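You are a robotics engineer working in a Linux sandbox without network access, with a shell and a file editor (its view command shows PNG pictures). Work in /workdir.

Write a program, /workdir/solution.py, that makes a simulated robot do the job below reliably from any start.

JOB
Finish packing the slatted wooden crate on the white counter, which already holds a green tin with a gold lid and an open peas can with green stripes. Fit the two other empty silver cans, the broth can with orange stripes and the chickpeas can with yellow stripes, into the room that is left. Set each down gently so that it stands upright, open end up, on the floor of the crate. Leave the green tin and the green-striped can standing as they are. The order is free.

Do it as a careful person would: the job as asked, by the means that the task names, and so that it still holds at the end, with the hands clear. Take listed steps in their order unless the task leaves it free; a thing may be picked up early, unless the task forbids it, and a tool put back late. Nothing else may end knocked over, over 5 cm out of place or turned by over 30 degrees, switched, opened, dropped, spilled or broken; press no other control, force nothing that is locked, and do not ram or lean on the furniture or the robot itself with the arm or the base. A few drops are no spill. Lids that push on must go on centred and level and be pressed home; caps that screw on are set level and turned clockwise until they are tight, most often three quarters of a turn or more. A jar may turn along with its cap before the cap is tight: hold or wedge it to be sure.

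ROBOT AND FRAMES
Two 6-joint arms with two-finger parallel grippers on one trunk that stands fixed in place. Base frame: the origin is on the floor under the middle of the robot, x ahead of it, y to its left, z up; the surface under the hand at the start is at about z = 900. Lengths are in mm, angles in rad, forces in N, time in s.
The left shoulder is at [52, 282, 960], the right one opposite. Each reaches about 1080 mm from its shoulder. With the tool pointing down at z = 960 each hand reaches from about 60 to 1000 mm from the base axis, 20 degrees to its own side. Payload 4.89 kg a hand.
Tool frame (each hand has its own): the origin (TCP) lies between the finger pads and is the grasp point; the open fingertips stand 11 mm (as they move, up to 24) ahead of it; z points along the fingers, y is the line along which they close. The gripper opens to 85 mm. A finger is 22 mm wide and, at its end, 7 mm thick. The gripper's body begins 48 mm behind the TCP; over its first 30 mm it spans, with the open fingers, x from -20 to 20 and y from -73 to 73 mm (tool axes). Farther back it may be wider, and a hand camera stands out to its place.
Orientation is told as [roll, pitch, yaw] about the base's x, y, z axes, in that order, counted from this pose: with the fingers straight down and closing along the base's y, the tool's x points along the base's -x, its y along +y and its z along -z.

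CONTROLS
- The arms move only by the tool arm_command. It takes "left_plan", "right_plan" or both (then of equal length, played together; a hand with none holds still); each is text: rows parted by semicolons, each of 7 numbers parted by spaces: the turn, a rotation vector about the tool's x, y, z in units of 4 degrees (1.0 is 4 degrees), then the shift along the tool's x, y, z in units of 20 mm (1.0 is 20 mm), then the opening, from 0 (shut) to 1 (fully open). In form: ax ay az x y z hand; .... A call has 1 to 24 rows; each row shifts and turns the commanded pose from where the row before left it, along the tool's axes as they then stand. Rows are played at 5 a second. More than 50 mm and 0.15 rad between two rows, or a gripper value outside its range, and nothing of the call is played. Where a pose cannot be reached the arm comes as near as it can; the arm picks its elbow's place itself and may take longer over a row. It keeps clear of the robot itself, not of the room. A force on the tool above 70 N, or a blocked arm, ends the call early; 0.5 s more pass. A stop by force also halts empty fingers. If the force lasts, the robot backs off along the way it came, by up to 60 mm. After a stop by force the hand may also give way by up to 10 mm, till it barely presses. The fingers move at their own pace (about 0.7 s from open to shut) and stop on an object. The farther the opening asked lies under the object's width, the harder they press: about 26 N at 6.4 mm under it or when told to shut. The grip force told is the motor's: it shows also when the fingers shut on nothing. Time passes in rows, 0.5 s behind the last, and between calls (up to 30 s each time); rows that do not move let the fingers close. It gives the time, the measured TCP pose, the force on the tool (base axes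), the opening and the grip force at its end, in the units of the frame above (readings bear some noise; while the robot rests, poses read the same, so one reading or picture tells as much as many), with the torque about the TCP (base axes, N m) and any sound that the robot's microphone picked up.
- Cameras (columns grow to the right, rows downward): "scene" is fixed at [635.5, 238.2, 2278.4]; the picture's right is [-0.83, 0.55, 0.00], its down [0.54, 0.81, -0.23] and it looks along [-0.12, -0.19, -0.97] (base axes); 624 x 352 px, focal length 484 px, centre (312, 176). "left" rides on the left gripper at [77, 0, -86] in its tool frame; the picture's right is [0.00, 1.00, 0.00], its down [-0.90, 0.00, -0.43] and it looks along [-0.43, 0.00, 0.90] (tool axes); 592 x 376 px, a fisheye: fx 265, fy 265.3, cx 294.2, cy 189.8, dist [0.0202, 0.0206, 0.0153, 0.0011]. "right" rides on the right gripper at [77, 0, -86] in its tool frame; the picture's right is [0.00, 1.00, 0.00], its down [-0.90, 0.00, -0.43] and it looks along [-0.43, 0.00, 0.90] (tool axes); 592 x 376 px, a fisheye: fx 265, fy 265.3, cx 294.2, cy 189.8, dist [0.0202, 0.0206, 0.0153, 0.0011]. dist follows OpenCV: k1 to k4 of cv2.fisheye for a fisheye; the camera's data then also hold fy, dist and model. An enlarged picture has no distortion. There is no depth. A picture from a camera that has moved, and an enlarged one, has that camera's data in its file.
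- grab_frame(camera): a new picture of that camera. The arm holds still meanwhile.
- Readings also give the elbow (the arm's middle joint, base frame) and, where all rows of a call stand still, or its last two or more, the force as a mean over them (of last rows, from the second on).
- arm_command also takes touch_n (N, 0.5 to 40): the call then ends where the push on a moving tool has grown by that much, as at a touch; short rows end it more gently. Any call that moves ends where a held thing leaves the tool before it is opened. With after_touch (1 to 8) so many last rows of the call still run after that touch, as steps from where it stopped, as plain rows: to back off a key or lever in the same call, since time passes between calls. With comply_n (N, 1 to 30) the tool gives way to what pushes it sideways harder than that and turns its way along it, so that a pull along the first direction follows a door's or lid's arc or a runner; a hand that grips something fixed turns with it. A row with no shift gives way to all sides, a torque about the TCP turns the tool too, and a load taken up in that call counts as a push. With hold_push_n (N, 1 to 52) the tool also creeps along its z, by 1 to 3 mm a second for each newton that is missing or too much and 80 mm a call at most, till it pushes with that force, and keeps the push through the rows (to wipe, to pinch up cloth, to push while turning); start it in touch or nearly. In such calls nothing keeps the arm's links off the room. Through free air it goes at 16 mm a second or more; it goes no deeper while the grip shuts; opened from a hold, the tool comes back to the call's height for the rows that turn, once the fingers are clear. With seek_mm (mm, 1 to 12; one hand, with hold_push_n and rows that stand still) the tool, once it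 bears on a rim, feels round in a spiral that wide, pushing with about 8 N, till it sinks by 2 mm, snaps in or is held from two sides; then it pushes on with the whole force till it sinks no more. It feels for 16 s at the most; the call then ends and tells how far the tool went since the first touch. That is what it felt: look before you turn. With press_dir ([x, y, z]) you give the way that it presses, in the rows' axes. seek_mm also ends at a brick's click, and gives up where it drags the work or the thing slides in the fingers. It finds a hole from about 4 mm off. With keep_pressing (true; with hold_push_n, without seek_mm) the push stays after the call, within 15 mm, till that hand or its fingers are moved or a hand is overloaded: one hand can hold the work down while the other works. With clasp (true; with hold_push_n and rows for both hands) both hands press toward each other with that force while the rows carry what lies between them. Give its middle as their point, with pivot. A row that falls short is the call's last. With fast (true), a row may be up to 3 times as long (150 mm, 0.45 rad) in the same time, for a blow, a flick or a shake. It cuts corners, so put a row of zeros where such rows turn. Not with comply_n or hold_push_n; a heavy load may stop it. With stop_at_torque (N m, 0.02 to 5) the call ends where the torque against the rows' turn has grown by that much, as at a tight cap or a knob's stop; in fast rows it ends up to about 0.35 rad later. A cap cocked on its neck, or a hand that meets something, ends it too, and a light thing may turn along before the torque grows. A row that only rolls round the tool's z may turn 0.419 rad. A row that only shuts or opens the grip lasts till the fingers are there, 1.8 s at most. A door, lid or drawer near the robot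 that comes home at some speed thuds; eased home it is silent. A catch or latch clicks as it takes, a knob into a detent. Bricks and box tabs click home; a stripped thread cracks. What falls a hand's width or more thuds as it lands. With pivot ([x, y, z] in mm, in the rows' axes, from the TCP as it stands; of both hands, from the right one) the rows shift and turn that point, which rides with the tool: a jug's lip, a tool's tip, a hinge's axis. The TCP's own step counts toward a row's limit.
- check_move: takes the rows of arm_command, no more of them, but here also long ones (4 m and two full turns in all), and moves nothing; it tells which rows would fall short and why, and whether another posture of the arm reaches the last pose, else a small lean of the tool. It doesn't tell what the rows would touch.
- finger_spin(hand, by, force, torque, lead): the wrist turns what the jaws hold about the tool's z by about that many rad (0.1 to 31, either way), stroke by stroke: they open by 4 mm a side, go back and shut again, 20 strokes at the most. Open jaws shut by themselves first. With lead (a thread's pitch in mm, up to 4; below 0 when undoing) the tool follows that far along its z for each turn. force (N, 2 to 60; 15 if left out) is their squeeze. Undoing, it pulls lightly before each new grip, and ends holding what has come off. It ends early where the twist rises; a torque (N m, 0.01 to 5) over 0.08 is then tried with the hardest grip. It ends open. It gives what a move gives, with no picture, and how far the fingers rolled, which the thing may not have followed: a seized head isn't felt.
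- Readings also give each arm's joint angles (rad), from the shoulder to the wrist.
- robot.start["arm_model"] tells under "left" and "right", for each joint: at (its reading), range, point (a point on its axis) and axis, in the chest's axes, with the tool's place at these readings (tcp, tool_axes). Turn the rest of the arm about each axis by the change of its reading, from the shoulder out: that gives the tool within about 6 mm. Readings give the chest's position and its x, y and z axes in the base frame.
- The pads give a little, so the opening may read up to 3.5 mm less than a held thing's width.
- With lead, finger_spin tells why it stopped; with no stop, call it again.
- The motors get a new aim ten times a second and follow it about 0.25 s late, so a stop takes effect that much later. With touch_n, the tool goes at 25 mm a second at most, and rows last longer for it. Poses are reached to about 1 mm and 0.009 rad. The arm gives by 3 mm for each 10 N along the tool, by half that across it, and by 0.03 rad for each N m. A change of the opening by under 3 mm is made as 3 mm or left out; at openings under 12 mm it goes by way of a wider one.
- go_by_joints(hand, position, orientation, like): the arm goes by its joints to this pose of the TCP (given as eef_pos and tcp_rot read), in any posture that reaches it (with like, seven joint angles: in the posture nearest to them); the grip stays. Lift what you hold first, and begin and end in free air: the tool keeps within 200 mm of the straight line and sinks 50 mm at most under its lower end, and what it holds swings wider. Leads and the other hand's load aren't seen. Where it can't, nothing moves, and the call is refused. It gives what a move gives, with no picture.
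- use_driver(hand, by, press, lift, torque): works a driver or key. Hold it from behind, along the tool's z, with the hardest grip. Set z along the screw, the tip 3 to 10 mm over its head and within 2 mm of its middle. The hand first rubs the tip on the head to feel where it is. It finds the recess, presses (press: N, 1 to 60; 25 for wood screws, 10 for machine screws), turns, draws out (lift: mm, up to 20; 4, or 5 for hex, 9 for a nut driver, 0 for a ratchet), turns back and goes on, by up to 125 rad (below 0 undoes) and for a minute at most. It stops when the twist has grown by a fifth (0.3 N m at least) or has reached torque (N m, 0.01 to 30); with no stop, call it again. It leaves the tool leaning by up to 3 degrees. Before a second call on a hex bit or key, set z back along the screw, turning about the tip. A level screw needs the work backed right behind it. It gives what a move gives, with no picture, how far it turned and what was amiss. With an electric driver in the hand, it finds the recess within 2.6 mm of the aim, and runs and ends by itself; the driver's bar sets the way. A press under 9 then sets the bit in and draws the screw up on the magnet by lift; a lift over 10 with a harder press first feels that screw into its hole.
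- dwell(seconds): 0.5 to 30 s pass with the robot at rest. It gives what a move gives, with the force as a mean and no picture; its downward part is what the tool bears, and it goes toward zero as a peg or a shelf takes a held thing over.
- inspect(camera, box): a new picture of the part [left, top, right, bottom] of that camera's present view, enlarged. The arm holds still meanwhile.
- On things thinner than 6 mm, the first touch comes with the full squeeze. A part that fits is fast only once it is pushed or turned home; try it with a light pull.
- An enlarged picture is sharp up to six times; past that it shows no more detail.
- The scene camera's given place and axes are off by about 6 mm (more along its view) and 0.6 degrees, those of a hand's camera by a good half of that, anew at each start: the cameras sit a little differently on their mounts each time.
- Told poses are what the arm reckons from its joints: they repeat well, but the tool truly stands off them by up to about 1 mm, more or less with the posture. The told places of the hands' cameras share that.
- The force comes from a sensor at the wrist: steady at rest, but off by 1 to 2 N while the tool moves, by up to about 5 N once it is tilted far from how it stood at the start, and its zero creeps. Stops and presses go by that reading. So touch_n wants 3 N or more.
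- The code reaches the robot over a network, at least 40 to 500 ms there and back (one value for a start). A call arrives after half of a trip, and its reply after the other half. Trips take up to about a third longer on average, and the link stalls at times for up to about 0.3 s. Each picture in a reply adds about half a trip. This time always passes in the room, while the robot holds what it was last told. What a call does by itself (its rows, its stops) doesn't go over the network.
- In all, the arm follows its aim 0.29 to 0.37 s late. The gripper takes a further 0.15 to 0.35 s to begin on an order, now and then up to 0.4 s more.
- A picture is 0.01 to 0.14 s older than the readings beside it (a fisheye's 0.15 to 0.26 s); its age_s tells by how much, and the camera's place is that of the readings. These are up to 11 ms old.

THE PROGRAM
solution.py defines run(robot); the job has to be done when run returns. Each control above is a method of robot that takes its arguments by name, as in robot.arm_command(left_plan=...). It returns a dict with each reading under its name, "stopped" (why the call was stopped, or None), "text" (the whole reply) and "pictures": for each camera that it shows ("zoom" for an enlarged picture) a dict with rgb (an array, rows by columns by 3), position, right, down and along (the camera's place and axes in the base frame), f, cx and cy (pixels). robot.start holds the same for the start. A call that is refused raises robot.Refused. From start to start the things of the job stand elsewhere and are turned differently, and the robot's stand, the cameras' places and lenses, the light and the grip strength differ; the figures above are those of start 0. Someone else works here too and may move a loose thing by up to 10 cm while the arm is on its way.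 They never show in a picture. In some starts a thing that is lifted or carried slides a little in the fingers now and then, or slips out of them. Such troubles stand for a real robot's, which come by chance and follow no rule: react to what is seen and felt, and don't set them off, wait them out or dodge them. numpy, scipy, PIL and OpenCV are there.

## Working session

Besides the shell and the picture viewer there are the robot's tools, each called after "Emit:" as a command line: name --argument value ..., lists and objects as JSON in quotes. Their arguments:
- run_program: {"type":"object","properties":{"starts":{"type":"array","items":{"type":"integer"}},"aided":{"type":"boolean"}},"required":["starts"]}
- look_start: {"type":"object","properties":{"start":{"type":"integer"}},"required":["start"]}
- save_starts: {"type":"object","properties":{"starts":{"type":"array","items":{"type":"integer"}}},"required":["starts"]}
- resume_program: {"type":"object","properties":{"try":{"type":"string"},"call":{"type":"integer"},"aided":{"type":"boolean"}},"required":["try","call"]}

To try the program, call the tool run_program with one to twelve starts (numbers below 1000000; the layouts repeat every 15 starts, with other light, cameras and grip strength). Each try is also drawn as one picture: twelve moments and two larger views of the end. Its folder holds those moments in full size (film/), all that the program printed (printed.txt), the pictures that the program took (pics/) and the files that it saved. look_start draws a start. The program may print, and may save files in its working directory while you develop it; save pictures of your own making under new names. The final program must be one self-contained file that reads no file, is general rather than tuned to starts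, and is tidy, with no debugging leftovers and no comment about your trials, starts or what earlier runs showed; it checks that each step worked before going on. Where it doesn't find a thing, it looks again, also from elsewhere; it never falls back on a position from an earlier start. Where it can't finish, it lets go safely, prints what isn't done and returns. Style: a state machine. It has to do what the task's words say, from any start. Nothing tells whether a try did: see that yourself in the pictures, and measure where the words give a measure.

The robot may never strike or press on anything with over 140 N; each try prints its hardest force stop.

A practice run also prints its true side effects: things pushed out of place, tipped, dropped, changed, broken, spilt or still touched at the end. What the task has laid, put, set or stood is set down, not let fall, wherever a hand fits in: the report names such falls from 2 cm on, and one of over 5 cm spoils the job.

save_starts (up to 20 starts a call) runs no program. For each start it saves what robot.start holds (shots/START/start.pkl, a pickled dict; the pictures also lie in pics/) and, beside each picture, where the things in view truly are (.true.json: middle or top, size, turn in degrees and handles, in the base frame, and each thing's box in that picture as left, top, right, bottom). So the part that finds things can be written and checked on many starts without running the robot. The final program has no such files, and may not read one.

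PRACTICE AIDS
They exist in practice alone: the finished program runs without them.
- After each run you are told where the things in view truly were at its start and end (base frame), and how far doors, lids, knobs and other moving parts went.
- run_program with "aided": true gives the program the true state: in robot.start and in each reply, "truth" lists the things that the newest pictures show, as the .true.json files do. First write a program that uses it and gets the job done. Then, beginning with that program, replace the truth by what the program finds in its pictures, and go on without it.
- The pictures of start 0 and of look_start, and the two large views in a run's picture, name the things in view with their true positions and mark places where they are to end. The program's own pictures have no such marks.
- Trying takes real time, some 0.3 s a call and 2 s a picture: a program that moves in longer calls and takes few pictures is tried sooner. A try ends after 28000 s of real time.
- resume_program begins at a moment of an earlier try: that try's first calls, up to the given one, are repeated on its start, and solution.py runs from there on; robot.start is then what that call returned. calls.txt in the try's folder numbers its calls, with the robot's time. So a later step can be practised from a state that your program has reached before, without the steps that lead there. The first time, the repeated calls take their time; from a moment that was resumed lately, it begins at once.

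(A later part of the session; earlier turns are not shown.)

```bash
cd /workdir; cat runs/015_start98/log.txt | cut -c1-220; cat runs/015_start98/printed.txt | head -40
```

```text
ORIENT
  #1 t 1.9 left 6 rows  [419.7, 469.4, 1299.2] [-0.005, -0.204, 0.0] op 85.1 f [-0.3, -0.9, 0.0]  
  #2 t 4.5 right 9 rows  [419.8, -469.5, 1299.9] [-0.001, -0.201, 0.002] op 85.1 f [-0.6, -0.2, -0.4]  
  #3 t 6.5 left 5 rows  [560.5, 380.0, 1299.4] [0.005, -0.246, 0.0] op 85.1 f [-0.8, -0.3, -0.1]  
  look 0 left [([639.0, -197.0, 955.0], 0), ([566.0, 349.0, 955.0], 0), ([578.0, 170.0, 967.0], 0)] cam in tool [ 77.02  -0.27 -85.02]
  #5 t 9.1 left 7 rows  [559.7, 120.6, 1300.5] [0.003, -0.154, 0.004] op 85.1 f [-0.2, -0.5, 0.3]  
  look 1 left [([639.0, -197.0, 955.0], 0), ([566.0, 349.0, 955.0], 0), ([578.0, 170.0, 967.0], 0)] cam in tool [ 76.79  -0.69 -84.89]
  #7 t 12.2 left 10 rows  [420.8, 470.4, 1299.7] [-0.003, -0.194, -0.007] op 85.1 f [0.3, -0.5, 0.4]  
  look 2 left [([639.0, -197.0, 955.0], 0), ([566.0, 349.0, 955.0], 0), ([578.0, 170.0, 967.0], 0)] cam in tool [ 76.46  -0.69 -84.93]
  #9 t 15.2 right 5 rows  [560.7, -380.0, 1300.2] [0.0, -0.245, -0.003] op 85.1 f [-1.0, -1.0, -0.4]  
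  look 3 right [([639.0, -197.0, 955.0], 0), ([566.0, 349.0, 955.0], 0), ([578.0, 170.0, 967.0], 0)] cam in tool [ 77.32  -0.59 -85.71]
  #11 t 17.8 right 7 rows  [559.8, -120.0, 1300.2] [-0.005, -0.153, 0.0] op 85.1 f [-0.2, -1.0, -0.5]  
  look 4 right [([639.0, -197.0, 955.0], 0), ([566.0, 349.0, 955.0], 0), ([578.0, 170.0, 967.0], 0)] cam in tool [ 77.37  -0.83 -85.49]
  #13 t 21.1 right 10 rows  [420.3, -471.4, 1297.4] [0.005, -0.199, 0.006] op 85.1 f [-0.3, 0.1, -0.5]  
  look 5 right [([639.0, -197.0, 955.0], 0), ([566.0, 349.0, 955.0], 0), ([578.0, 170.0, 967.0], 0)] cam in tool [ 76.9    0.28 -86.1 ]
  scene Frame(origin=array([495.2 , 687.89]), angle=np.float64(0.008726646259971648)) Frame(origin=array([626.27,  50.43]), angle=np.float64(1.5707963267948966)) None [] [array([-0.6, -0.3,  2.1]), array([-2.1, -1.2,  5.
  cpu 5.6
SURVEY
  #15 t 28.8 left 11 rows  [629.1, 121.6, 1190.3] [0.0, 0.0, 0.007] op 85.1 f [-0.7, 0.2, -0.1]  
  look 6 left [([639.0, -197.0, 955.0], 0), ([566.0, 349.0, 955.0], 0), ([578.0, 170.0, 967.0], 0)] cam in tool [ 77.4   -0.16 -84.5 ]
  #17 t 31.5 left 8 rows  [559.4, 379.6, 1300.4] [-0.005, -0.249, -0.003] op 85.1 f [0.4, -0.8, 0.3]  
  look 7 left [([639.0, -197.0, 955.0], 0), ([566.0, 349.0, 955.0], 0), ([578.0, 170.0, 967.0], 0)] cam in tool [ 77.22  -0.51 -84.64]
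  #19 t 33.7 left 5 rows  [420.1, 470.1, 1299.6] [0.007, -0.208, 0.0] op 85.1 f [0.0, -1.3, 0.3]  
  look 8 left [([639.0, -197.0, 955.0], 0), ([566.0, 349.0, 955.0], 0), ([578.0, 170.0, 967.0], 0)] cam in tool [ 76.47  -0.   -85.13]
  #21 t 37.4 right 13 rows  [629.0, -20.1, 1191.0] [-0.004, -0.002, -0.009] op 85.1 f [0.5, -0.3, 0.5]  
  look 9 right [([639.0, -197.0, 955.0], 0), ([566.0, 349.0, 955.0], 0), ([578.0, 170.0, 967.0], 0)] cam in tool [ 76.73  -0.23 -85.65]
  #23 t 40.5 right 10 rows  [561.0, -380.8, 1298.6] [0.012, -0.25, 0.0] op 85.1 f [-0.5, 0.0, -0.7]  
  look 10 right [([639.0, -197.0, 955.0], 0), ([566.0, 349.0, 955.0], 0), ([578.0, 170.0, 967.0], 0)] cam in tool [ 76.96   0.23 -85.81]
  #25 t 42.9 right 5 rows  [420.2, -469.3, 1300.6] [-0.006, -0.197, 0.002] op 85.1 f [-0.2, -0.5, -0.4]  
  look 11 right [([639.0, -197.0, 955.0], 0), ([566.0, 349.0, 955.0], 0), ([578.0, 170.0, 967.0], 0)] cam in tool [ 77.11  -0.33 -85.75]
  scene Frame(origin=array([495.2 , 687.89]), angle=np.float64(0.008726646259971648)) Frame(origin=array([627.27,  49.43]), angle=np.float64(1.5707963267948966)) [670.27 164.43] [(array([577.27, 170.43, 967.  ]), array([
  cpu 4.0
PLAN
  move left [564.77 347.43 978.     0.     1.05] gap 25 drop [627.27  54.93] [ 627.27   54.93  990.      0.      1.05  627.27   54.93 1150.      0.      1.05]
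  cpu 2.2
APPROACH
  #27 t 51.9 left 9 rows  [563.3, 347.5, 1039.2] [0.007, 0.005, 1.051] op 85.1 f [-0.3, 0.2, 0.1]  
  look 12 left [([639.0, -197.0, 955.0], 0), ([566.0, 349.0, 955.0], 0), ([578.0, 170.0, 967.0], 0)] cam in tool [ 77.25  -0.05 -85.12]
  cpu 0.2
GRASP
  #29 t 53.2 left 1 rows  [566.4, 348.5, 1040.4] [-0.003, 0.0, 1.04] op 85.1 f [-0.4, -0.8, 0.1]  
  #30 t 56.6 left 13 rows 4.0 [566.3, 348.3, 978.1] [-0.004, 0.0, 1.049] op 85.1 f [-0.4, -0.4, 0.7]  
  look 13 left [([639.0, -197.0, 955.0], 0), ([566.0, 349.0, 955.0], 0), ([578.0, 170.0, 967.0], 0)] cam in tool [ 76.84  -0.11 -84.2 ]
  #32 t 59.2 left 1 rows  [566.1, 348.3, 978.2] [-0.002, -0.001, 1.051] op 73.3 f [-0.9, -0.3, 0.0]  
  #33 t 62.6 left 13 rows 4.0 [566.0, 348.1, 1040.8] [-0.002, -0.001, 1.051] op 73.3 f [-0.2, -0.2, -0.8]  
  cpu 0.4
CARRY
  look 14 left [([639.0, -197.0, 955.0], 0), ([566.0, 349.0, 1017.0], 0), ([578.0, 170.0, 967.0], 0)] cam in tool [ 76.82  -0.28 -84.18]
INJECT at row 1
  #35 t 65.2 left 5 rows  [597.7, 301.0, 1119.0] [0.003, 0.0, 1.042] op 85.1 f [-0.1, 0.0, -0.8]  
  #36 t 67.6 left 1 rows  [597.6, 301.1, 1118.6] [0.003, 0.0, 1.042] op 0.0 f [0.2, 0.1, -0.6]  
     TEXT t: 67.6 left_eef_pos: [597.6, 301.1, 1118.6] left_tcp_rot: [0.003, 0.0, 1.042] left_force: [0.2, 0.1, -0.6] left_mean force: [-0.03, 0.12, -0.63] left_wrist_torque: [-0.01, 0.04, 0.0] left_opening: 0.0 left_gra
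  #37 t 69.6 left 1 rows  [597.6, 301.1, 1118.6] [0.003, 0.0, 1.042] op 84.8 f [0.0, -0.1, -0.7]  
PRINT The can has slipped out of the fingers.
  load None [627.27  54.93] 25.0
  cpu 0.5
SURVEY
  #38 t 72.2 left 9 rows  [627.1, 119.4, 1189.9] [0.002, -0.002, -0.003] op 84.8 f [-0.7, 0.2, 0.2]  
  look 15 left [([639.0, -197.0, 955.0], 0), ([49.0, 455.0, 36.0], 90), ([578.0, 170.0, 967.0], 0)] cam in tool [ 76.23  -0.56 -84.65]
  #40 t 74.9 left 8 rows  [559.2, 380.4, 1299.5] [-0.009, -0.25, 0.011] op 84.8 f [0.2, -0.8, 0.3]  
  look 16 left [([639.0, -197.0, 955.0], 0), ([49.0, 454.0, 36.0], 91), ([578.0, 170.0, 967.0], 0)] cam in tool [ 77.53  -0.81 -85.23]
  #42 t 77.0 left 5 rows  [420.2, 470.5, 1300.1] [0.007, -0.197, -0.007] op 84.8 f [0.4, -0.6, 0.6]  
  look 17 left [([639.0, -197.0, 955.0], 0), ([49.0, 454.0, 36.0], 91), ([578.0, 170.0, 967.0], 0)] cam in tool [ 76.94  -1.25 -85.52]
  #44 t 80.7 right 13 rows  [627.3, -21.3, 1190.1] [0.0, -0.004, -0.003] op 85.1 f [0.1, 0.3, 0.4]  
  look 18 right [([639.0, -197.0, 955.0], 0), ([49.0, 454.0, 36.0], 91), ([578.0, 170.0, 967.0], 0)] cam in tool [ 76.56  -0.13 -85.11]
  #46 t 83.9 right 10 rows  [561.0, -379.9, 1300.6] [0.0, -0.251, 0.005] op 85.1 f [-0.3, -0.2, -0.2]  
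  look 19 right [([639.0, -197.0, 955.0], 0), ([49.0, 454.0, 36.0], 91), ([578.0, 170.0, 967.0], 0)] cam in tool [ 76.96  -0.42 -85.6 ]
  #48 t 86.0 right 5 rows  [420.1, -470.5, 1300.3] [0.002, -0.199, -0.005] op 85.1 f [0.0, 0.1, -0.3]  
  look 20 right [([639.0, -197.0, 955.0], 0), ([49.0, 454.0, 36.0], 91), ([578.0, 170.0, 967.0], 0)] cam in tool [ 76.68   0.41 -86.16]
  scene Frame(origin=array([495.2 , 687.89]), angle=np.float64(0.008726646259971648)) Frame(origin=array([627.27,  49.43]), angle=np.float64(1.5707963267948966)) [670.27 164.43] [(array([577.27, 170.43, 967.  ]), array([
  cpu 3.6
SEARCH
  #50 t 93.8 right 13 rows  [828.3, -240.7, 1128.8] [0.0, -0.497, 0.0] op 85.1 f [-1.7, -0.9, -0.6]  
  look 21 right [([639.0, -197.0, 955.0], 0), ([49.0, 454.0, 36.0], 91), ([578.0, 170.0, 967.0], 0)] cam in tool [ 77.05  -0.1  -85.93]
  #52 t 98.3 right 13 rows  [421.6, -469.8, 1299.0] [0.0, -0.204, -0.002] op 85.1 f [-0.8, -0.1, -0.7]  
PRINT A can is not seen.
  change [1074.77 -240.57]
  scene Frame(origin=array([495.2 , 687.89]), angle=np.float64(0.008726646259971648)) Frame(origin=array([627.27,  49.43]), angle=np.float64(1.5707963267948966)) [670.27 164.43] [(array([577.27, 170.43, 967.  ]), array([
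  cpu 0.3
SURVEY
  #53 t 102.4 left 11 rows  [628.0, 120.5, 1191.4] [0.0, 0.0, 0.003] op 84.8 f [-0.1, -0.3, -0.1]  
  look 22 left [([639.0, -197.0, 955.0], 0), ([49.0, 454.0, 36.0], 91), ([578.0, 170.0, 967.0], 0)] cam in tool [ 76.7   -0.47 -84.9 ]
  #55 t 105.1 left 4 rows  [580.6, 238.3, 1230.2] [0.003, -0.1, 0.002] op 84.8 f [-1.0, -0.8, 0.3]  
  look 23 left [([639.0, -197.0, 955.0], 0), ([49.0, 454.0, 36.0], 91), ([578.0, 170.0, 967.0], 0)] cam in tool [ 77.02  -0.48 -84.81]
  #57 t 107.7 left 7 rows  [600.6, 480.1, 1219.2] [-0.004, -0.302, -0.007] op 84.8 f [-0.5, -1.2, 0.3]  
  look 24 left [([639.0, -197.0, 955.0], 0), ([49.0, 454.0, 36.0], 91), ([578.0, 170.0, 967.0], 0)] cam in tool [ 77.14  -0.73 -84.57]
  #59 t 110.6 left 5 rows  [420.6, 469.8, 1299.8] [0.0, -0.196, 0.002] op 84.8 f [0.3, -1.1, -0.1]  
  look 25 left [([639.0, -197.0, 955.0], 0), ([49.0, 454.0, 36.0], 91), ([578.0, 170.0, 967.0], 0)] cam in tool [ 76.8   -0.52 -85.09]
  #61 t 114.3 right 13 rows  [625.4, -18.9, 1189.4] [-0.003, 0.003, 0.005] op 85.1 f [0.6, 0.2, 0.1]  
  look 26 right [([639.0, -197.0, 955.0], 0), ([49.0, 454.0, 36.0], 91), ([578.0, 170.0, 967.0], 0)] cam in tool [ 76.76  -0.07 -85.17]
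  #63 t 117.5 right 6 rows  [579.2, -239.2, 1229.0] [0.002, -0.096, 0.001] op 85.1 f [0.0, -0.3, -0.3]  
  look 27 right [([639.0, -197.0, 955.0], 0), ([49.0, 454.0, 36.0], 91), ([578.0, 170.0, 967.0], 0)] cam in tool [ 77.02   0.06 -85.88]
  #65 t 120.0 right 7 rows  [599.2, -480.5, 1220.9] [0.002, -0.304, -0.002] op 85.1 f [-1.0, -0.1, -0.5]  
  look 28 right [([639.0, -197.0, 955.0], 0), ([49.0, 454.0, 36.0], 91), ([578.0, 170.0, 967.0], 0)] cam in tool [ 77.3    0.17 -85.35]
  #67 t 122.1 right 5 rows  [420.9, -469.0, 1299.1] [-0.003, -0.204, 0.0] op 85.1 f [-0.1, -0.9, -0.5]  
  look 29 right [([639.0, -197.0, 955.0], 0), ([49.0, 454.0, 36.0], 91), ([578.0, 170.0, 967.0], 0)] cam in tool [ 77.43   0.54 -86.28]
  scene Frame(origin=array([495.2 , 687.89]), angle=np.float64(0.008726646259971648)) Frame(origin=array([627.27,  50.43]), angle=np.float64(1.5707963267948966)) [670.27 164.43] [(array([578.27, 170.43, 967.  ]), array([
  cpu 4.0
SEARCH
  #69 t 129.2 left 12 rows  [633.7, 837.8, 1131.1] [0.0, -0.004, 0.002] op 84.8 f [-0.8, -0.9, 0.5]  
  look 30 left [([639.0, -197.0, 955.0], 0), ([49.0, 454.0, 36.0], 91), ([578.0, 170.0, 967.0], 0)] cam in tool [ 76.27   0.25 -83.21]
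  #71 t 131.7 left 6 rows  [484.4, 687.2, 1129.6] [0.003, 0.0, 0.002] op 84.8 f [-0.4, -0.4, 0.5]  
  look 31 left [([639.0, -197.0, 955.0], 0), ([49.0, 454.0, 36.0], 91), ([578.0, 170.0, 967.0], 0)] cam in tool [ 76.     0.21 -84.4 ]
  #73 t 134.8 left 6 rows  [633.8, 538.6, 1131.3] [0.002, 0.002, 0.002] op 84.8 f [0.2, -0.5, 0.2]  
  look 32 left [([639.0, -197.0, 955.0], 0), ([49.0, 454.0, 36.0], 91), ([578.0, 170.0, 967.0], 0)] cam in tool [ 76.47  -0.48 -84.85]
  #75 t 137.6 left 4 rows  [665.8, 685.8, 1129.3] [-0.005, 0.002, 0.0] op 84.8 f [-0.4, -0.1, -0.5]  
  look 33 left [([639.0, -197.0, 955.0], 0), ([49.0, 454.0, 36.0], 91), ([578.0, 170.0, 967.0], 0)] cam in tool [ 76.17  -1.33 -85.04]
  #77 t 141.6 left 10 rows  [419.5, 470.7, 1298.8] [0.002, -0.199, -0.007] op 84.8 f [-0.5, -0.9, 0.4]  
PRINT A can is not seen.
  change [634.77 687.43]
  scene Frame(origin=array([495.2 , 687.89]), angle=np.float64(0.008726646259971648)) Frame(origin=array([627.27,  50.43]), angle=np.float64(1.5707963267948966)) [670.27 164.43] [(array([578.27, 170.43, 967.  ]), array([
  cpu 2.4
SURVEY
  #78 t 147.5 left 11 rows  [628.9, 121.9, 1190.9] [-0.002, -0.002, 0.004] op 84.8 f [-0.3, -0.1, 0.0]  
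  look 34 left [([639.0, -197.0, 955.0], 0), ([49.0, 454.0, 36.0], 91), ([578.0, 170.0, 967.0], 0)] cam in tool [ 76.93  -0.36 -84.75]
  #80 t 150.3 left 4 rows  [600.5, 19.7, 1259.3] [0.002, -0.351, -0.003] op 84.8 f [-0.2, -1.4, 0.2]  
  look 35 left [([639.0, -197.0, 955.0], 0), ([49.0, 454.0, 36.0], 91), ([578.0, 170.0, 967.0], 0)] cam in tool [ 77.21  -0.34 -84.93]
  #82 t 153.8 left 8 rows  [518.5, 299.0, 1200.8] [0.0, -0.449, 0.002] op 84.8 f [0.0, -1.1, 0.4]  
  look 36 left [([639.0, -197.0, 955.0], 0), ([49.0, 454.0, 36.0], 91), ([578.0, 170.0, 967.0], 0)] cam in tool [ 77.28  -0.09 -84.97]
  #84 t 156.2 left 6 rows  [420.1, 469.3, 1299.9] [0.0, -0.202, -0.004] op 84.8 f [-0.7, -0.5, 0.1]  
  look 37 left [([639.0, -197.0, 955.0], 0), ([49.0, 454.0, 36.0], 91), ([578.0, 170.0, 967.0], 0)] cam in tool [ 77.09  -0.67 -84.59]
  #86 t 160.7 right 13 rows  [626.2, -20.5, 1190.4] [0.0, 0.005, -0.005] op 85.1 f [0.6, -0.2, -0.6]  
  look 38 right [([639.0, -197.0, 955.0], 0), ([49.0, 454.0, 36.0], 91), ([578.0, 170.0, 967.0], 0)] cam in tool [ 77.13  -0.88 -85.92]
  #88 t 163.3 right 3 rows  [600.6, -19.2, 1260.0] [0.0, -0.349, 0.0] op 85.1 f [-1.1, -0.3, -0.6]  
  look 39 right [([639.0, -197.0, 955.0], 0), ([49.0, 454.0, 36.0], 91), ([578.0, 170.0, 967.0], 0)] cam in tool [ 77.14   0.1  -85.43]
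  #90 t 166.0 right 8 rows  [520.9, -301.0, 1199.3] [0.002, -0.45, 0.006] op 85.1 f [-1.3, -0.7, -0.5]  
  look 40 right [([639.0, -197.0, 955.0], 0), ([49.0, 454.0, 36.0], 91), ([578.0, 170.0, 967.0], 0)] cam in tool [ 77.03   0.51 -85.85]
  #92 t 169.2 right 6 rows  [419.3, -469.5, 1300.5] [0.0, -0.203, -0.004] op 85.1 f [-0.3, -0.7, -0.7]  
  look 41 right [([639.0, -197.0, 955.0], 0), ([49.0, 454.0, 36.0], 91), ([578.0, 170.0, 967.0], 0)] cam in tool [ 76.97   0.03 -85.88]
  scene Frame(origin=array([495.2 , 687.89]), angle=np.float64(0.008726646259971648)) Frame(origin=array([627.27,  49.43]), angle=np.float64(1.5707963267948966)) [670.27 163.43] [(array([578.27, 170.43, 967.  ]), array([
  cpu 4.0
SEARCH
  #94 t 177.3 left 13 rows  [738.7, 814.9, 1130.2] [-0.003, -0.203, 0.004] op 84.8 f [-0.1, -0.2, -0.1]  
  look 42 left [([639.0, -197.0, 955.0], 0), ([49.0, 454.0, 36.0], 91), ([578.0, 170.0, 967.0], 0)] cam in tool [ 77.35  -0.48 -85.04]
  #96 t 180.3 left 5 rows  [628.6, 664.2, 1128.3] [-0.002, 0.002, 0.005] op 84.8 f [-0.5, -0.7, 0.1]  
  look 43 left [([639.0, -197.0, 955.0], 0), ([49.0, 454.0, 36.0], 91), ([578.0, 170.0, 967.0], 0)] cam in tool [ 76.67  -0.39 -84.85]
  #98 t 183.2 left 5 rows  [740.4, 513.0, 1129.7] [0.004, -0.199, -0.005] op 84.8 f [-0.7, -0.7, 0.6]  
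  look 44 left [([639.0, -197.0, 955.0], 0), ([49.0, 454.0, 36.0], 91), ([578.0, 170.0, 967.0], 0)] cam in tool [ 76.98  -0.22 -84.69]
  #100 t 186.0 left 4 rows  [751.4, 662.3, 1130.0] [-0.002, -0.295, 0.003] op 84.8 f [-0.6, -0.4, 0.6]  
  look 45 left [([639.0, -197.0, 955.0], 0), ([49.0, 454.0, 36.0], 91), ([578.0, 170.0, 967.0], 0)] cam in tool [ 76.93  -0.57 -84.93]
  #102 t 189.3 left 11 rows  [418.8, 471.2, 1298.2] [0.007, -0.208, -0.003] op 84.8 f [-0.3, -0.6, -0.1]  
  change [778.77 663.43]
  scene Frame(origin=array([495.2 , 687.89]), angle=np.float64(0.008726646259971648)) Frame(origin=array([627.27,  49.43]), angle=np.float64(1.5707963267948966)) [670.27 163.43] [(array([578.27, 170.43, 967.  ]), array([
  cpu 1.9
PLAN
  move right [ 637.27 -197.57  978.      0.      1.31] gap 25 drop [627.27  54.93] [ 627.27   54.93  990.      0.      1.31  627.27   54.93 1150.      0.      1.31]
  cpu 1.8
APPROACH
  #103 t 195.9 right 11 rows  [637.0, -197.0, 1038.9] [0.003, 0.0, 1.313] op 85.1 f [0.4, 0.2, -0.2]  
  look 46 right [([639.0, -197.0, 955.0], 0), ([49.0, 454.0, 36.0], 91), ([578.0, 170.0, 967.0], 0)] cam in tool [ 77.64   0.16 -85.4 ]
  cpu 0.3
GRASP
  #105 t 197.3 right 1 rows  [639.1, -198.7, 1040.0] [0.002, -0.001, 1.309] op 85.1 f [0.2, 0.2, 0.0]  
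< truncated lines 154-388 >
... -1.59] op 0.0 f [1.2, 0.2, -0.1]  
  #268 t 518.0 left 1 rows  [623.8, 715.4, 936.6] [-0.005, 0.771, -1.59] op 85.1 f [1.3, 0.2, -0.1]  
  #269 t 521.4 left 13 rows 4.0 [623.5, 716.2, 999.1] [-0.005, 0.77, -1.59] op 85.1 f [1.1, -0.3, -1.7]  
PRINT The can was not taken.
  cpu 0.3
SURVEY
  #270 t 525.4 left 16 rows  [626.5, 120.1, 1190.5] [0.0, -0.003, 0.0] op 85.1 f [-0.1, -0.1, -0.1]  
  look 116 left [([628.0, 56.0, 967.0], 0), ([49.0, 454.0, 36.0], 91), ([578.0, 170.0, 967.0], 0)] cam in tool [ 77.25   0.2  -84.93]
  #272 t 528.1 left 8 rows  [558.7, 381.2, 1299.9] [-0.002, -0.257, 0.0] op 85.1 f [-0.7, -1.2, 0.7]  
  look 117 left [([628.0, 56.0, 967.0], 0), ([49.0, 454.0, 36.0], 91), ([578.0, 170.0, 967.0], 0)] cam in tool [ 76.55  -1.17 -84.84]
  #274 t 530.2 left 5 rows  [421.0, 469.8, 1299.6] [0.002, -0.201, -0.003] op 85.1 f [-0.4, -0.5, 0.0]  
  look 118 left [([628.0, 56.0, 967.0], 0), ([49.0, 454.0, 36.0], 91), ([578.0, 170.0, 967.0], 0)] cam in tool [ 77.    -0.81 -85.39]
  #276 t 534.0 right 13 rows  [628.3, -20.5, 1189.7] [0.0, 0.002, -0.007] op 85.1 f [0.3, 0.4, -0.1]  
  look 119 right [([628.0, 56.0, 967.0], 0), ([49.0, 454.0, 36.0], 91), ([578.0, 170.0, 967.0], 0)] cam in tool [ 76.47  -0.23 -85.05]
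  #278 t 537.9 right 10 rows  [562.0, -379.7, 1300.1] [0.0, -0.246, 0.003] op 85.1 f [-0.5, -0.9, -0.3]  
  look 120 right [([628.0, 56.0, 967.0], 0), ([49.0, 454.0, 36.0], 91), ([578.0, 170.0, 967.0], 0)] cam in tool [ 77.18  -0.01 -85.99]
  #280 t 540.2 right 5 rows  [419.3, -469.6, 1299.6] [0.0, -0.206, -0.004] op 85.1 f [-0.3, -0.5, -0.2]  
  look 121 right [([628.0, 56.0, 967.0], 0), ([49.0, 454.0, 36.0], 91), ([578.0, 170.0, 967.0], 0)] cam in tool [ 76.65  -0.07 -85.89]
  scene Frame(origin=array([495.2 , 687.89]), angle=np.float64(0.008726646259971648)) Frame(origin=array([627.27,  49.43]), angle=np.float64(1.5707963267948966)) [670.27 163.43] [(array([577.27, 170.43, 967.  ]), array([
  cpu 4.4
SEARCH
  #282 t 549.6 right 17 rows  [617.1, 144.6, 1129.5] [0.0, -0.094, 0.002] op 85.1 f [0.7, -0.4, -0.1]  
  look 122 right [([628.0, 56.0, 967.0], 0), ([49.0, 454.0, 36.0], 91), ([578.0, 170.0, 967.0], 0)] cam in tool [ 77.11  -0.43 -85.62]
  #284 t 552.6 right 5 rows  [489.6, -3.6, 1129.6] [0.002, 0.0, 0.003] op 85.1 f [0.5, 0.1, 0.2]  
  look 123 right [([628.0, 56.0, 967.0], 0), ([49.0, 454.0, 36.0], 91), ([578.0, 170.0, 967.0], 0)] cam in tool [ 77.   -0.1 -85.8]
  #286 t 554.9 right 6 rows  [638.2, -155.5, 1130.3] [-0.002, 0.003, -0.005] op 85.1 f [0.6, 0.2, 0.4]  
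  look 124 right [([628.0, 56.0, 967.0], 0), ([49.0, 454.0, 36.0], 91), ([578.0, 170.0, 967.0], 0)] cam in tool [ 77.16   0.34 -85.57]
  #288 t 557.7 right 4 rows  [668.0, -4.6, 1129.9] [0.002, -0.005, 0.003] op 85.1 f [0.6, -0.2, -0.1]  
  look 125 right [([628.0, 56.0, 967.0], 0), ([49.0, 454.0, 36.0], 91), ([578.0, 170.0, 967.0], 0)] cam in tool [ 77.07  -0.2  -85.59]
  #290 t 561.8 right 14 rows  [419.5, -469.7, 1301.7] [-0.001, -0.201, 0.003] op 85.1 f [0.0, -0.3, -0.5]  
PRINT A can is not seen.
  change [638.77  -4.57]
  scene Frame(origin=array([495.2 , 687.89]), angle=np.float64(0.008726646259971648)) Frame(origin=array([627.27,  49.43]), angle=np.float64(1.5707963267948966)) [670.27 163.43] [(array([577.27, 170.43, 967.  ]), array([
  cpu 2.4
SURVEY
  #291 t 567.9 left 11 rows  [626.3, 121.1, 1190.7] [-0.002, 0.003, 0.005] op 85.1 f [-0.1, -0.2, -0.3]  
  look 126 left [([628.0, 56.0, 967.0], 0), ([49.0, 454.0, 36.0], 91), ([578.0, 170.0, 967.0], 0)] cam in tool [ 76.56  -0.29 -84.87]
  #293 t 570.6 left 4 rows  [581.9, 238.5, 1228.8] [0.0, -0.096, -0.002] op 85.1 f [-1.2, -0.3, 0.0]  
  look 127 left [([628.0, 56.0, 967.0], 0), ([49.0, 454.0, 36.0], 91), ([578.0, 170.0, 967.0], 0)] cam in tool [ 76.63  -0.17 -84.74]
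  #295 t 573.2 left 7 rows  [600.2, 479.8, 1221.3] [-0.005, -0.305, 0.002] op 85.1 f [-0.6, -1.4, 0.7]  
  look 128 left [([628.0, 56.0, 967.0], 0), ([49.0, 454.0, 36.0], 91), ([578.0, 170.0, 967.0], 0)] cam in tool [ 76.84  -0.32 -84.26]
  #297 t 576.1 left 5 rows  [419.1, 470.7, 1300.3] [0.009, -0.199, -0.003] op 85.1 f [-0.4, -1.1, -0.2]  
  look 129 left [([628.0, 56.0, 967.0], 0), ([49.0, 454.0, 36.0], 91), ([578.0, 170.0, 967.0], 0)] cam in tool [ 76.86  -0.31 -84.77]
  #299 t 580.7 right 13 rows  [628.6, -21.8, 1189.1] [0.0, 0.001, 0.0] op 85.1 f [0.9, -0.3, 0.4]  
  look 130 right [([628.0, 56.0, 967.0], 0), ([49.0, 454.0, 36.0], 91), ([578.0, 170.0, 967.0], 0)] cam in tool [ 76.99   0.   -85.92]
  #301 t 583.9 right 6 rows  [579.2, -238.6, 1230.1] [0.002, -0.092, 0.002] op 85.1 f [0.3, -0.1, -0.1]  
  look 131 right [([628.0, 56.0, 967.0], 0), ([49.0, 454.0, 36.0], 91), ([578.0, 170.0, 967.0], 0)] cam in tool [ 76.74  -0.16 -85.81]
  #303 t 586.4 right 7 rows  [599.5, -480.7, 1220.3] [0.0, -0.307, 0.0] op 85.1 f [-0.2, -0.5, 0.1]  
  look 132 right [([628.0, 56.0, 967.0], 0), ([49.0, 454.0, 36.0], 91), ([578.0, 170.0, 967.0], 0)] cam in tool [ 77.21  -0.2  -86.37]
  #305 t 589.4 right 5 rows  [420.0, -469.4, 1300.7] [-0.002, -0.201, 0.0] op 85.1 f [-0.4, -0.3, -0.1]  
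  look 133 right [([628.0, 56.0, 967.0], 0), ([49.0, 454.0, 36.0], 91), ([578.0, 170.0, 967.0], 0)] cam in tool [ 77.06  -0.77 -85.61]
  scene Frame(origin=array([495.2 , 687.89]), angle=np.float64(0.008726646259971648)) Frame(origin=array([627.27,  50.43]), angle=np.float64(1.5707963267948966)) [671.27 164.43] [(array([626.27,  55.43, 967.  ]), array([
  cpu 5.1
SEARCH
  #307 t 597.5 left 12 rows  [638.7, 840.8, 1128.3] [-0.002, 0.005, -0.002] op 85.1 f [-1.2, -0.2, 0.3]  
  look 134 left [([628.0, 56.0, 967.0], 0), ([49.0, 454.0, 36.0], 91), ([578.0, 170.0, 967.0], 0)] cam in tool [ 76.42   0.38 -83.42]
  #309 t 599.8 left 6 rows  [488.8, 691.6, 1128.7] [0.002, -0.002, 0.0] op 85.1 f [-0.5, 0.2, -0.2]  
  look 135 left [([628.0, 56.0, 967.0], 0), ([49.0, 454.0, 36.0], 91), ([578.0, 170.0, 967.0], 0)] cam in tool [ 76.43  -0.43 -85.75]
  #311 t 602.1 left 6 rows  [639.1, 540.9, 1131.5] [0.003, 0.002, -0.002] op 85.1 f [-1.0, 0.3, 0.1]  
  look 136 left [([628.0, 56.0, 967.0], 0), ([49.0, 454.0, 36.0], 91), ([578.0, 170.0, 967.0], 0)] cam in tool [ 76.87   0.2  -84.45]
  #313 t 604.9 left 4 rows  [668.3, 691.3, 1129.6] [-0.008, 0.0, -0.002] op 85.1 f [-0.3, -0.3, 0.1]  
  look 137 left [([628.0, 56.0, 967.0], 0), ([49.0, 454.0, 36.0], 91), ([578.0, 170.0, 967.0], 0)] cam in tool [ 76.9   -0.53 -85.1 ]
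  #315 t 608.9 left 10 rows  [421.7, 469.1, 1298.3] [0.002, -0.203, 0.009] op 85.1 f [-1.0, -0.6, 0.1]  
  change [638.77 691.43]
  scene Frame(origin=array([495.2 , 687.89]), angle=np.float64(0.008726646259971648)) Frame(origin=array([627.27,  50.43]), angle=np.float64(1.5707963267948966)) [671.27 164.43] [(array([626.27,  55.43, 967.  ]), array([
  cpu 2.5
PLAN
  move left [679.53 710.75 937.     0.77  -1.59] gap 25 drop [680.19 584.99] [ 680.19  584.99  989.25   -0.8    -1.57  680.19  584.99 1161.25   -0.8    -1.57]
  cpu 0.2
APPROACH
  #316 t 615.1 left 15 rows  [680.4, 709.8, 999.5] [0.002, 0.77, -1.59] op 85.1 f [1.3, 0.1, -0.3]  
  look 138 left [([628.0, 56.0, 967.0], 0), ([49.0, 454.0, 36.0], 91), ([578.0, 170.0, 967.0], 0)] cam in tool [ 75.35  -0.04 -84.75]
PRINT The can is no longer there.
  cpu 0.1
SURVEY
  #318 t 619.6 left 16 rows  [626.2, 120.3, 1188.8] [0.0, 0.005, -0.001] op 85.1 f [-0.3, 0.1, 0.7]  
  look 139 left [([628.0, 56.0, 967.0], 0), ([49.0, 454.0, 36.0], 91), ([578.0, 170.0, 967.0], 0)] cam in tool [ 76.12   0.62 -84.62]
  #320 t 623.2 left 8 rows  [559.3, 380.7, 1299.7] [0.004, -0.256, -0.004] op 85.1 f [-0.1, -0.9, 0.4]  
  look 140 left [([628.0, 56.0, 967.0], 0), ([49.0, 454.0, 36.0], 91), ([578.0, 170.0, 967.0], 0)] cam in tool [ 76.97  -0.44 -85.06]
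  #322 t 625.3 left 5 rows  [419.8, 469.1, 1299.5] [-0.004, -0.204, 0.004] op 85.1 f [-0.6, -1.2, 0.8]  
  look 141 left [([628.0, 56.0, 967.0], 0), ([49.0, 454.0, 36.0], 91), ([578.0, 170.0, 967.0], 0)] cam in tool [ 76.73  -0.67 -85.21]
  #324 t 629.0 right 13 rows  [629.3, -20.3, 1188.2] [-0.005, 0.003, -0.005] op 85.1 f [0.6, -0.1, 0.0]  
  look 142 right [([628.0, 56.0, 967.0], 0), ([49.0, 454.0, 36.0], 91), ([578.0, 170.0, 967.0], 0)] cam in tool [ 77.06   0.09 -86.17]
  #326 t 633.0 right 10 rows  [560.2, -380.1, 1299.0] [0.003, -0.251, 0.003] op 85.1 f [0.0, -0.8, -0.6]  
  look 143 right [([628.0, 56.0, 967.0], 0), ([49.0, 454.0, 36.0], 91), ([578.0, 170.0, 967.0], 0)] cam in tool [ 76.81  -0.36 -85.77]
  #328 t 636.0 right 5 rows  [420.1, -470.9, 1300.3] [0.002, -0.201, 0.0] op 85.1 f [0.2, 0.0, -0.4]  
  look 144 right [([628.0, 56.0, 967.0], 0), ([49.0, 454.0, 36.0], 91), ([578.0, 170.0, 967.0], 0)] cam in tool [ 77.06   0.17 -85.61]
  scene Frame(origin=array([495.2 , 687.89]), angle=np.float64(0.008726646259971648)) Frame(origin=array([627.27,  49.43]), angle=np.float64(1.5707963267948966)) [671.27 164.43] [(array([626.27,  56.43, 967.  ]), array([
  cpu 4.4
SEARCH
  #330 t 644.8 right 17 rows  [620.4, 145.9, 1128.9] [0.0, -0.099, -0.003] op 85.1 f [0.2, -0.1, -0.2]  
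  look 145 right [([628.0, 56.0, 967.0], 0), ([49.0, 454.0, 36.0], 91), ([578.0, 170.0, 967.0], 0)] cam in tool [ 77.1    0.04 -85.74]
  #332 t 647.8 right 5 rows  [489.2, -3.9, 1130.0] [0.0, 0.0, -0.003] op 85.1 f [0.6, 0.3, 0.0]  
  look 146 right [([628.0, 56.0, 967.0], 0), ([49.0, 454.0, 36.0], 91), ([578.0, 170.0, 967.0], 0)] cam in tool [ 77.1   -0.03 -85.8 ]
  #334 t 650.2 right 6 rows  [639.9, -154.6, 1129.9] [0.002, 0.002, -0.003] op 85.1 f [0.8, -0.1, 0.0]  
  look 147 right [([628.0, 56.0, 967.0], 0), ([49.0, 454.0, 36.0], 91), ([578.0, 170.0, 967.0], 0)] cam in tool [ 77.07   0.04 -86.25]
  #336 t 653.0 right 4 rows  [666.7, -5.5, 1130.5] [-0.005, 0.002, 0.006] op 85.1 f [0.9, 0.0, -0.1]  
  look 148 right [([628.0, 56.0, 967.0], 0), ([49.0, 454.0, 36.0], 91), ([578.0, 170.0, 967.0], 0)] cam in tool [ 77.27   0.03 -86.05]
  #338 t 657.8 right 14 rows  [420.3, -469.6, 1297.6] [-0.002, -0.205, 0.003] op 85.1 f [0.5, -0.8, -0.3]  
PRINT A can is not seen.
  change [638.77  -4.57]
  scene Frame(origin=array([495.2 , 687.89]), angle=np.float64(0.008726646259971648)) Frame(origin=array([627.27,  49.43]), angle=np.float64(1.5707963267948966)) [671.27 164.43] [(array([626.27,  56.43, 967.  ]), array([
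  cpu 3.4
SURVEY
  #339 t 664.8 left 11 rows  [625.9, 120.7, 1189.9] [0.0, 0.002, 0.003] op 85.1 f [-0.6, -0.5, 0.4]  
  look 149 left [([628.0, 56.0, 967.0], 0), ([49.0, 454.0, 36.0], 91), ([578.0, 170.0, 967.0], 0)] cam in tool [ 76.67  -0.37 -85.15]
  #341 t 667.6 left 4 rows  [581.4, 238.2, 1229.7] [0.004, -0.099, -0.007] op 85.1 f [-0.5, -0.9, 0.4]  
  look 150 left [([628.0, 56.0, 967.0], 0), ([49.0, 454.0, 36.0], 91), ([578.0, 170.0, 967.0], 0)] cam in tool [ 76.7   -0.15 -84.7 ]
  #343 t 670.2 left 7 rows  [599.2, 480.6, 1219.6] [-0.002, -0.3, 0.003] op 85.1 f [-0.8, -1.5, -0.2]  
  look 151 left [([628.0, 56.0, 967.0], 0), ([49.0, 454.0, 36.0], 91), ([578.0, 170.0, 967.0], 0)] cam in tool [ 76.81  -0.17 -85.  ]
  #345 t 672.4 left 5 rows  [420.5, 469.2, 1299.0] [-0.003, -0.201, 0.002] op 85.1 f [0.2, -1.3, 0.5]  
  look 152 left [([628.0, 56.0, 967.0], 0), ([49.0, 454.0, 36.0], 91), ([578.0, 170.0, 967.0], 0)] cam in tool [ 77.26  -0.07 -85.65]
  #347 t 676.1 right 13 rows  [627.1, -19.6, 1192.3] [0.002, 0.002, -0.002] op 85.1 f [0.3, 0.0, -0.1]  
  look 153 right [([628.0, 56.0, 967.0], 0), ([49.0, 454.0, 36.0], 91), ([578.0, 170.0, 967.0], 0)] cam in tool [ 76.97  -0.28 -85.55]
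  #349 t 678.5 right 6 rows  [580.2, -241.1, 1228.7] [0.005, -0.1, 0.0] op 85.1 f [0.7, 0.4, -0.3]  
  look 154 right [([628.0, 56.0, 967.0], 0), ([49.0, 454.0, 36.0], 91), ([578.0, 170.0, 967.0], 0)] cam in tool [ 77.02  -0.27 -85.82]
  #351 t 680.8 right 6 rows  [600.8, -479.9, 1221.0] [0.0, -0.3, 0.006] op 85.1 f [-0.3, -0.5, -0.2]  
  look 155 right [([628.0, 56.0, 967.0], 0), ([49.0, 454.0, 36.0], 91), ([578.0, 170.0, 967.0], 0)] cam in tool [ 76.86   0.39 -85.53]
  #353 t 683.0 right 5 rows  [419.6, -467.8, 1299.1] [-0.004, -0.209, -0.007] op 85.1 f [0.1, -0.7, -0.5]  
  look 156 right [([628.0, 56.0, 967.0], 0), ([49.0, 454.0, 36.0], 91), ([578.0, 170.0, 967.0], 0)] cam in tool [ 76.95   0.   -85.94]
  scene Frame(origin=array([495.2 , 687.89]), angle=np.float64(0.008726646259971648)) Frame(origin=array([627.27,  50.43]), angle=np.float64(1.5707963267948966)) [671.27 164.43] [(array([627.27,  57.43, 967.  ]), array([
  cpu 5.8
SEARCH
  #355 t 691.8 left 12 rows  [634.1, 842.2, 1130.1] [0.002, 0.002, -0.004] op 85.1 f [-0.4, 0.1, 0.4]  
  look 157 left [([628.0, 56.0, 967.0], 0), ([49.0, 454.0, 36.0], 91), ([578.0, 170.0, 967.0], 0)] cam in tool [ 76.87  -1.23 -86.05]
  #357 t 694.5 left 6 rows  [485.9, 690.5, 1130.5] [0.0, 0.002, 0.005] op 85.1 f [-0.3, 0.4, -0.6]  
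  look 158 left [([628.0, 56.0, 967.0], 0), ([49.0, 454.0, 36.0], 91), ([578.0, 170.0, 967.0], 0)] cam in tool [ 76.67  -0.32 -85.15]
  #359 t 697.7 left 6 rows  [632.7, 543.0, 1131.4] [0.004, -0.004, -0.004] op 85.1 f [0.2, 0.2, -0.1]  
  look 159 left [([628.0, 56.0, 967.0], 0), ([49.0, 454.0, 36.0], 91), ([578.0, 170.0, 967.0], 0)] cam in tool [ 76.46  -0.57 -85.01]
  #361 t 700.5 left 4 rows  [665.0, 689.5, 1128.7] [-0.005, -0.003, -0.004] op 85.1 f [0.1, 0.2, -0.4]  
  look 160 left [([628.0, 56.0, 967.0], 0), ([49.0, 454.0, 36.0], 91), ([578.0, 170.0, 967.0], 0)] cam in tool [ 76.75  -0.43 -85.23]
  #363 t 703.8 left 10 rows  [421.9, 467.3, 1301.3] [0.004, -0.197, 0.005] op 85.1 f [-0.4, -0.7, 0.1]  
  change [634.77 691.43]
  scene Frame(origin=array([495.2 , 687.89]), angle=np.float64(0.008726646259971648)) Frame(origin=array([627.27,  50.43]), angle=np.float64(1.5707963267948966)) [671.27 164.43] [(array([627.27,  57.43, 967.  ]), array([
  cpu 3.2
PLAN
  move left [675.48 710.3  937.     0.77  -1.6 ] gap 25 drop [676.35 584.54] [ 676.35  584.54  989.25   -0.8    -1.57  676.35  584.54 1161.25   -0.8    -1.57]
  cpu 0.2
APPROACH
  #364 t 711.5 left 15 rows  [675.8, 710.9, 997.8] [0.002, 0.77, -1.597] op 85.1 f [1.0, 0.3, -0.5]  
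  look 161 left [([628.0, 56.0, 967.0], 0), ([49.0, 454.0, 36.0], 91), ([578.0, 170.0, 967.0], 0)] cam in tool [ 75.84   0.2  -85.11]
PRINT The can is no longer there.
  cpu 0.2
GIVE_UP
  #366 t 715.7 left 15 rows  [421.6, 470.1, 1300.6] [-0.006, -0.197, 0.003] op 85.1 f [0.0, -0.4, -0.5]  
  #367 t 716.7 right 1 rows  [419.5, -470.5, 1300.7] [0.005, -0.196, 0.002] op 85.1 f [0.0, -0.2, -0.3]  
PRINT Not done: 1 of the two cans not seen standing in the crate.
  cpu 0.0
[69] The can has slipped out of the fingers.
[98] A can is not seen.
[141] A can is not seen.
[274] A can is not seen.
[322] A can is not seen.
[369] The can that was packed first is in the way.
[455] A can is not seen.
[521] The can was not taken.
[561] A can is not seen.
[615] The can is no longer there.
[657] A can is not seen.
[711] The can is no longer there.
[716] Not done: 1 of the two cans not seen standing in the crate.
```

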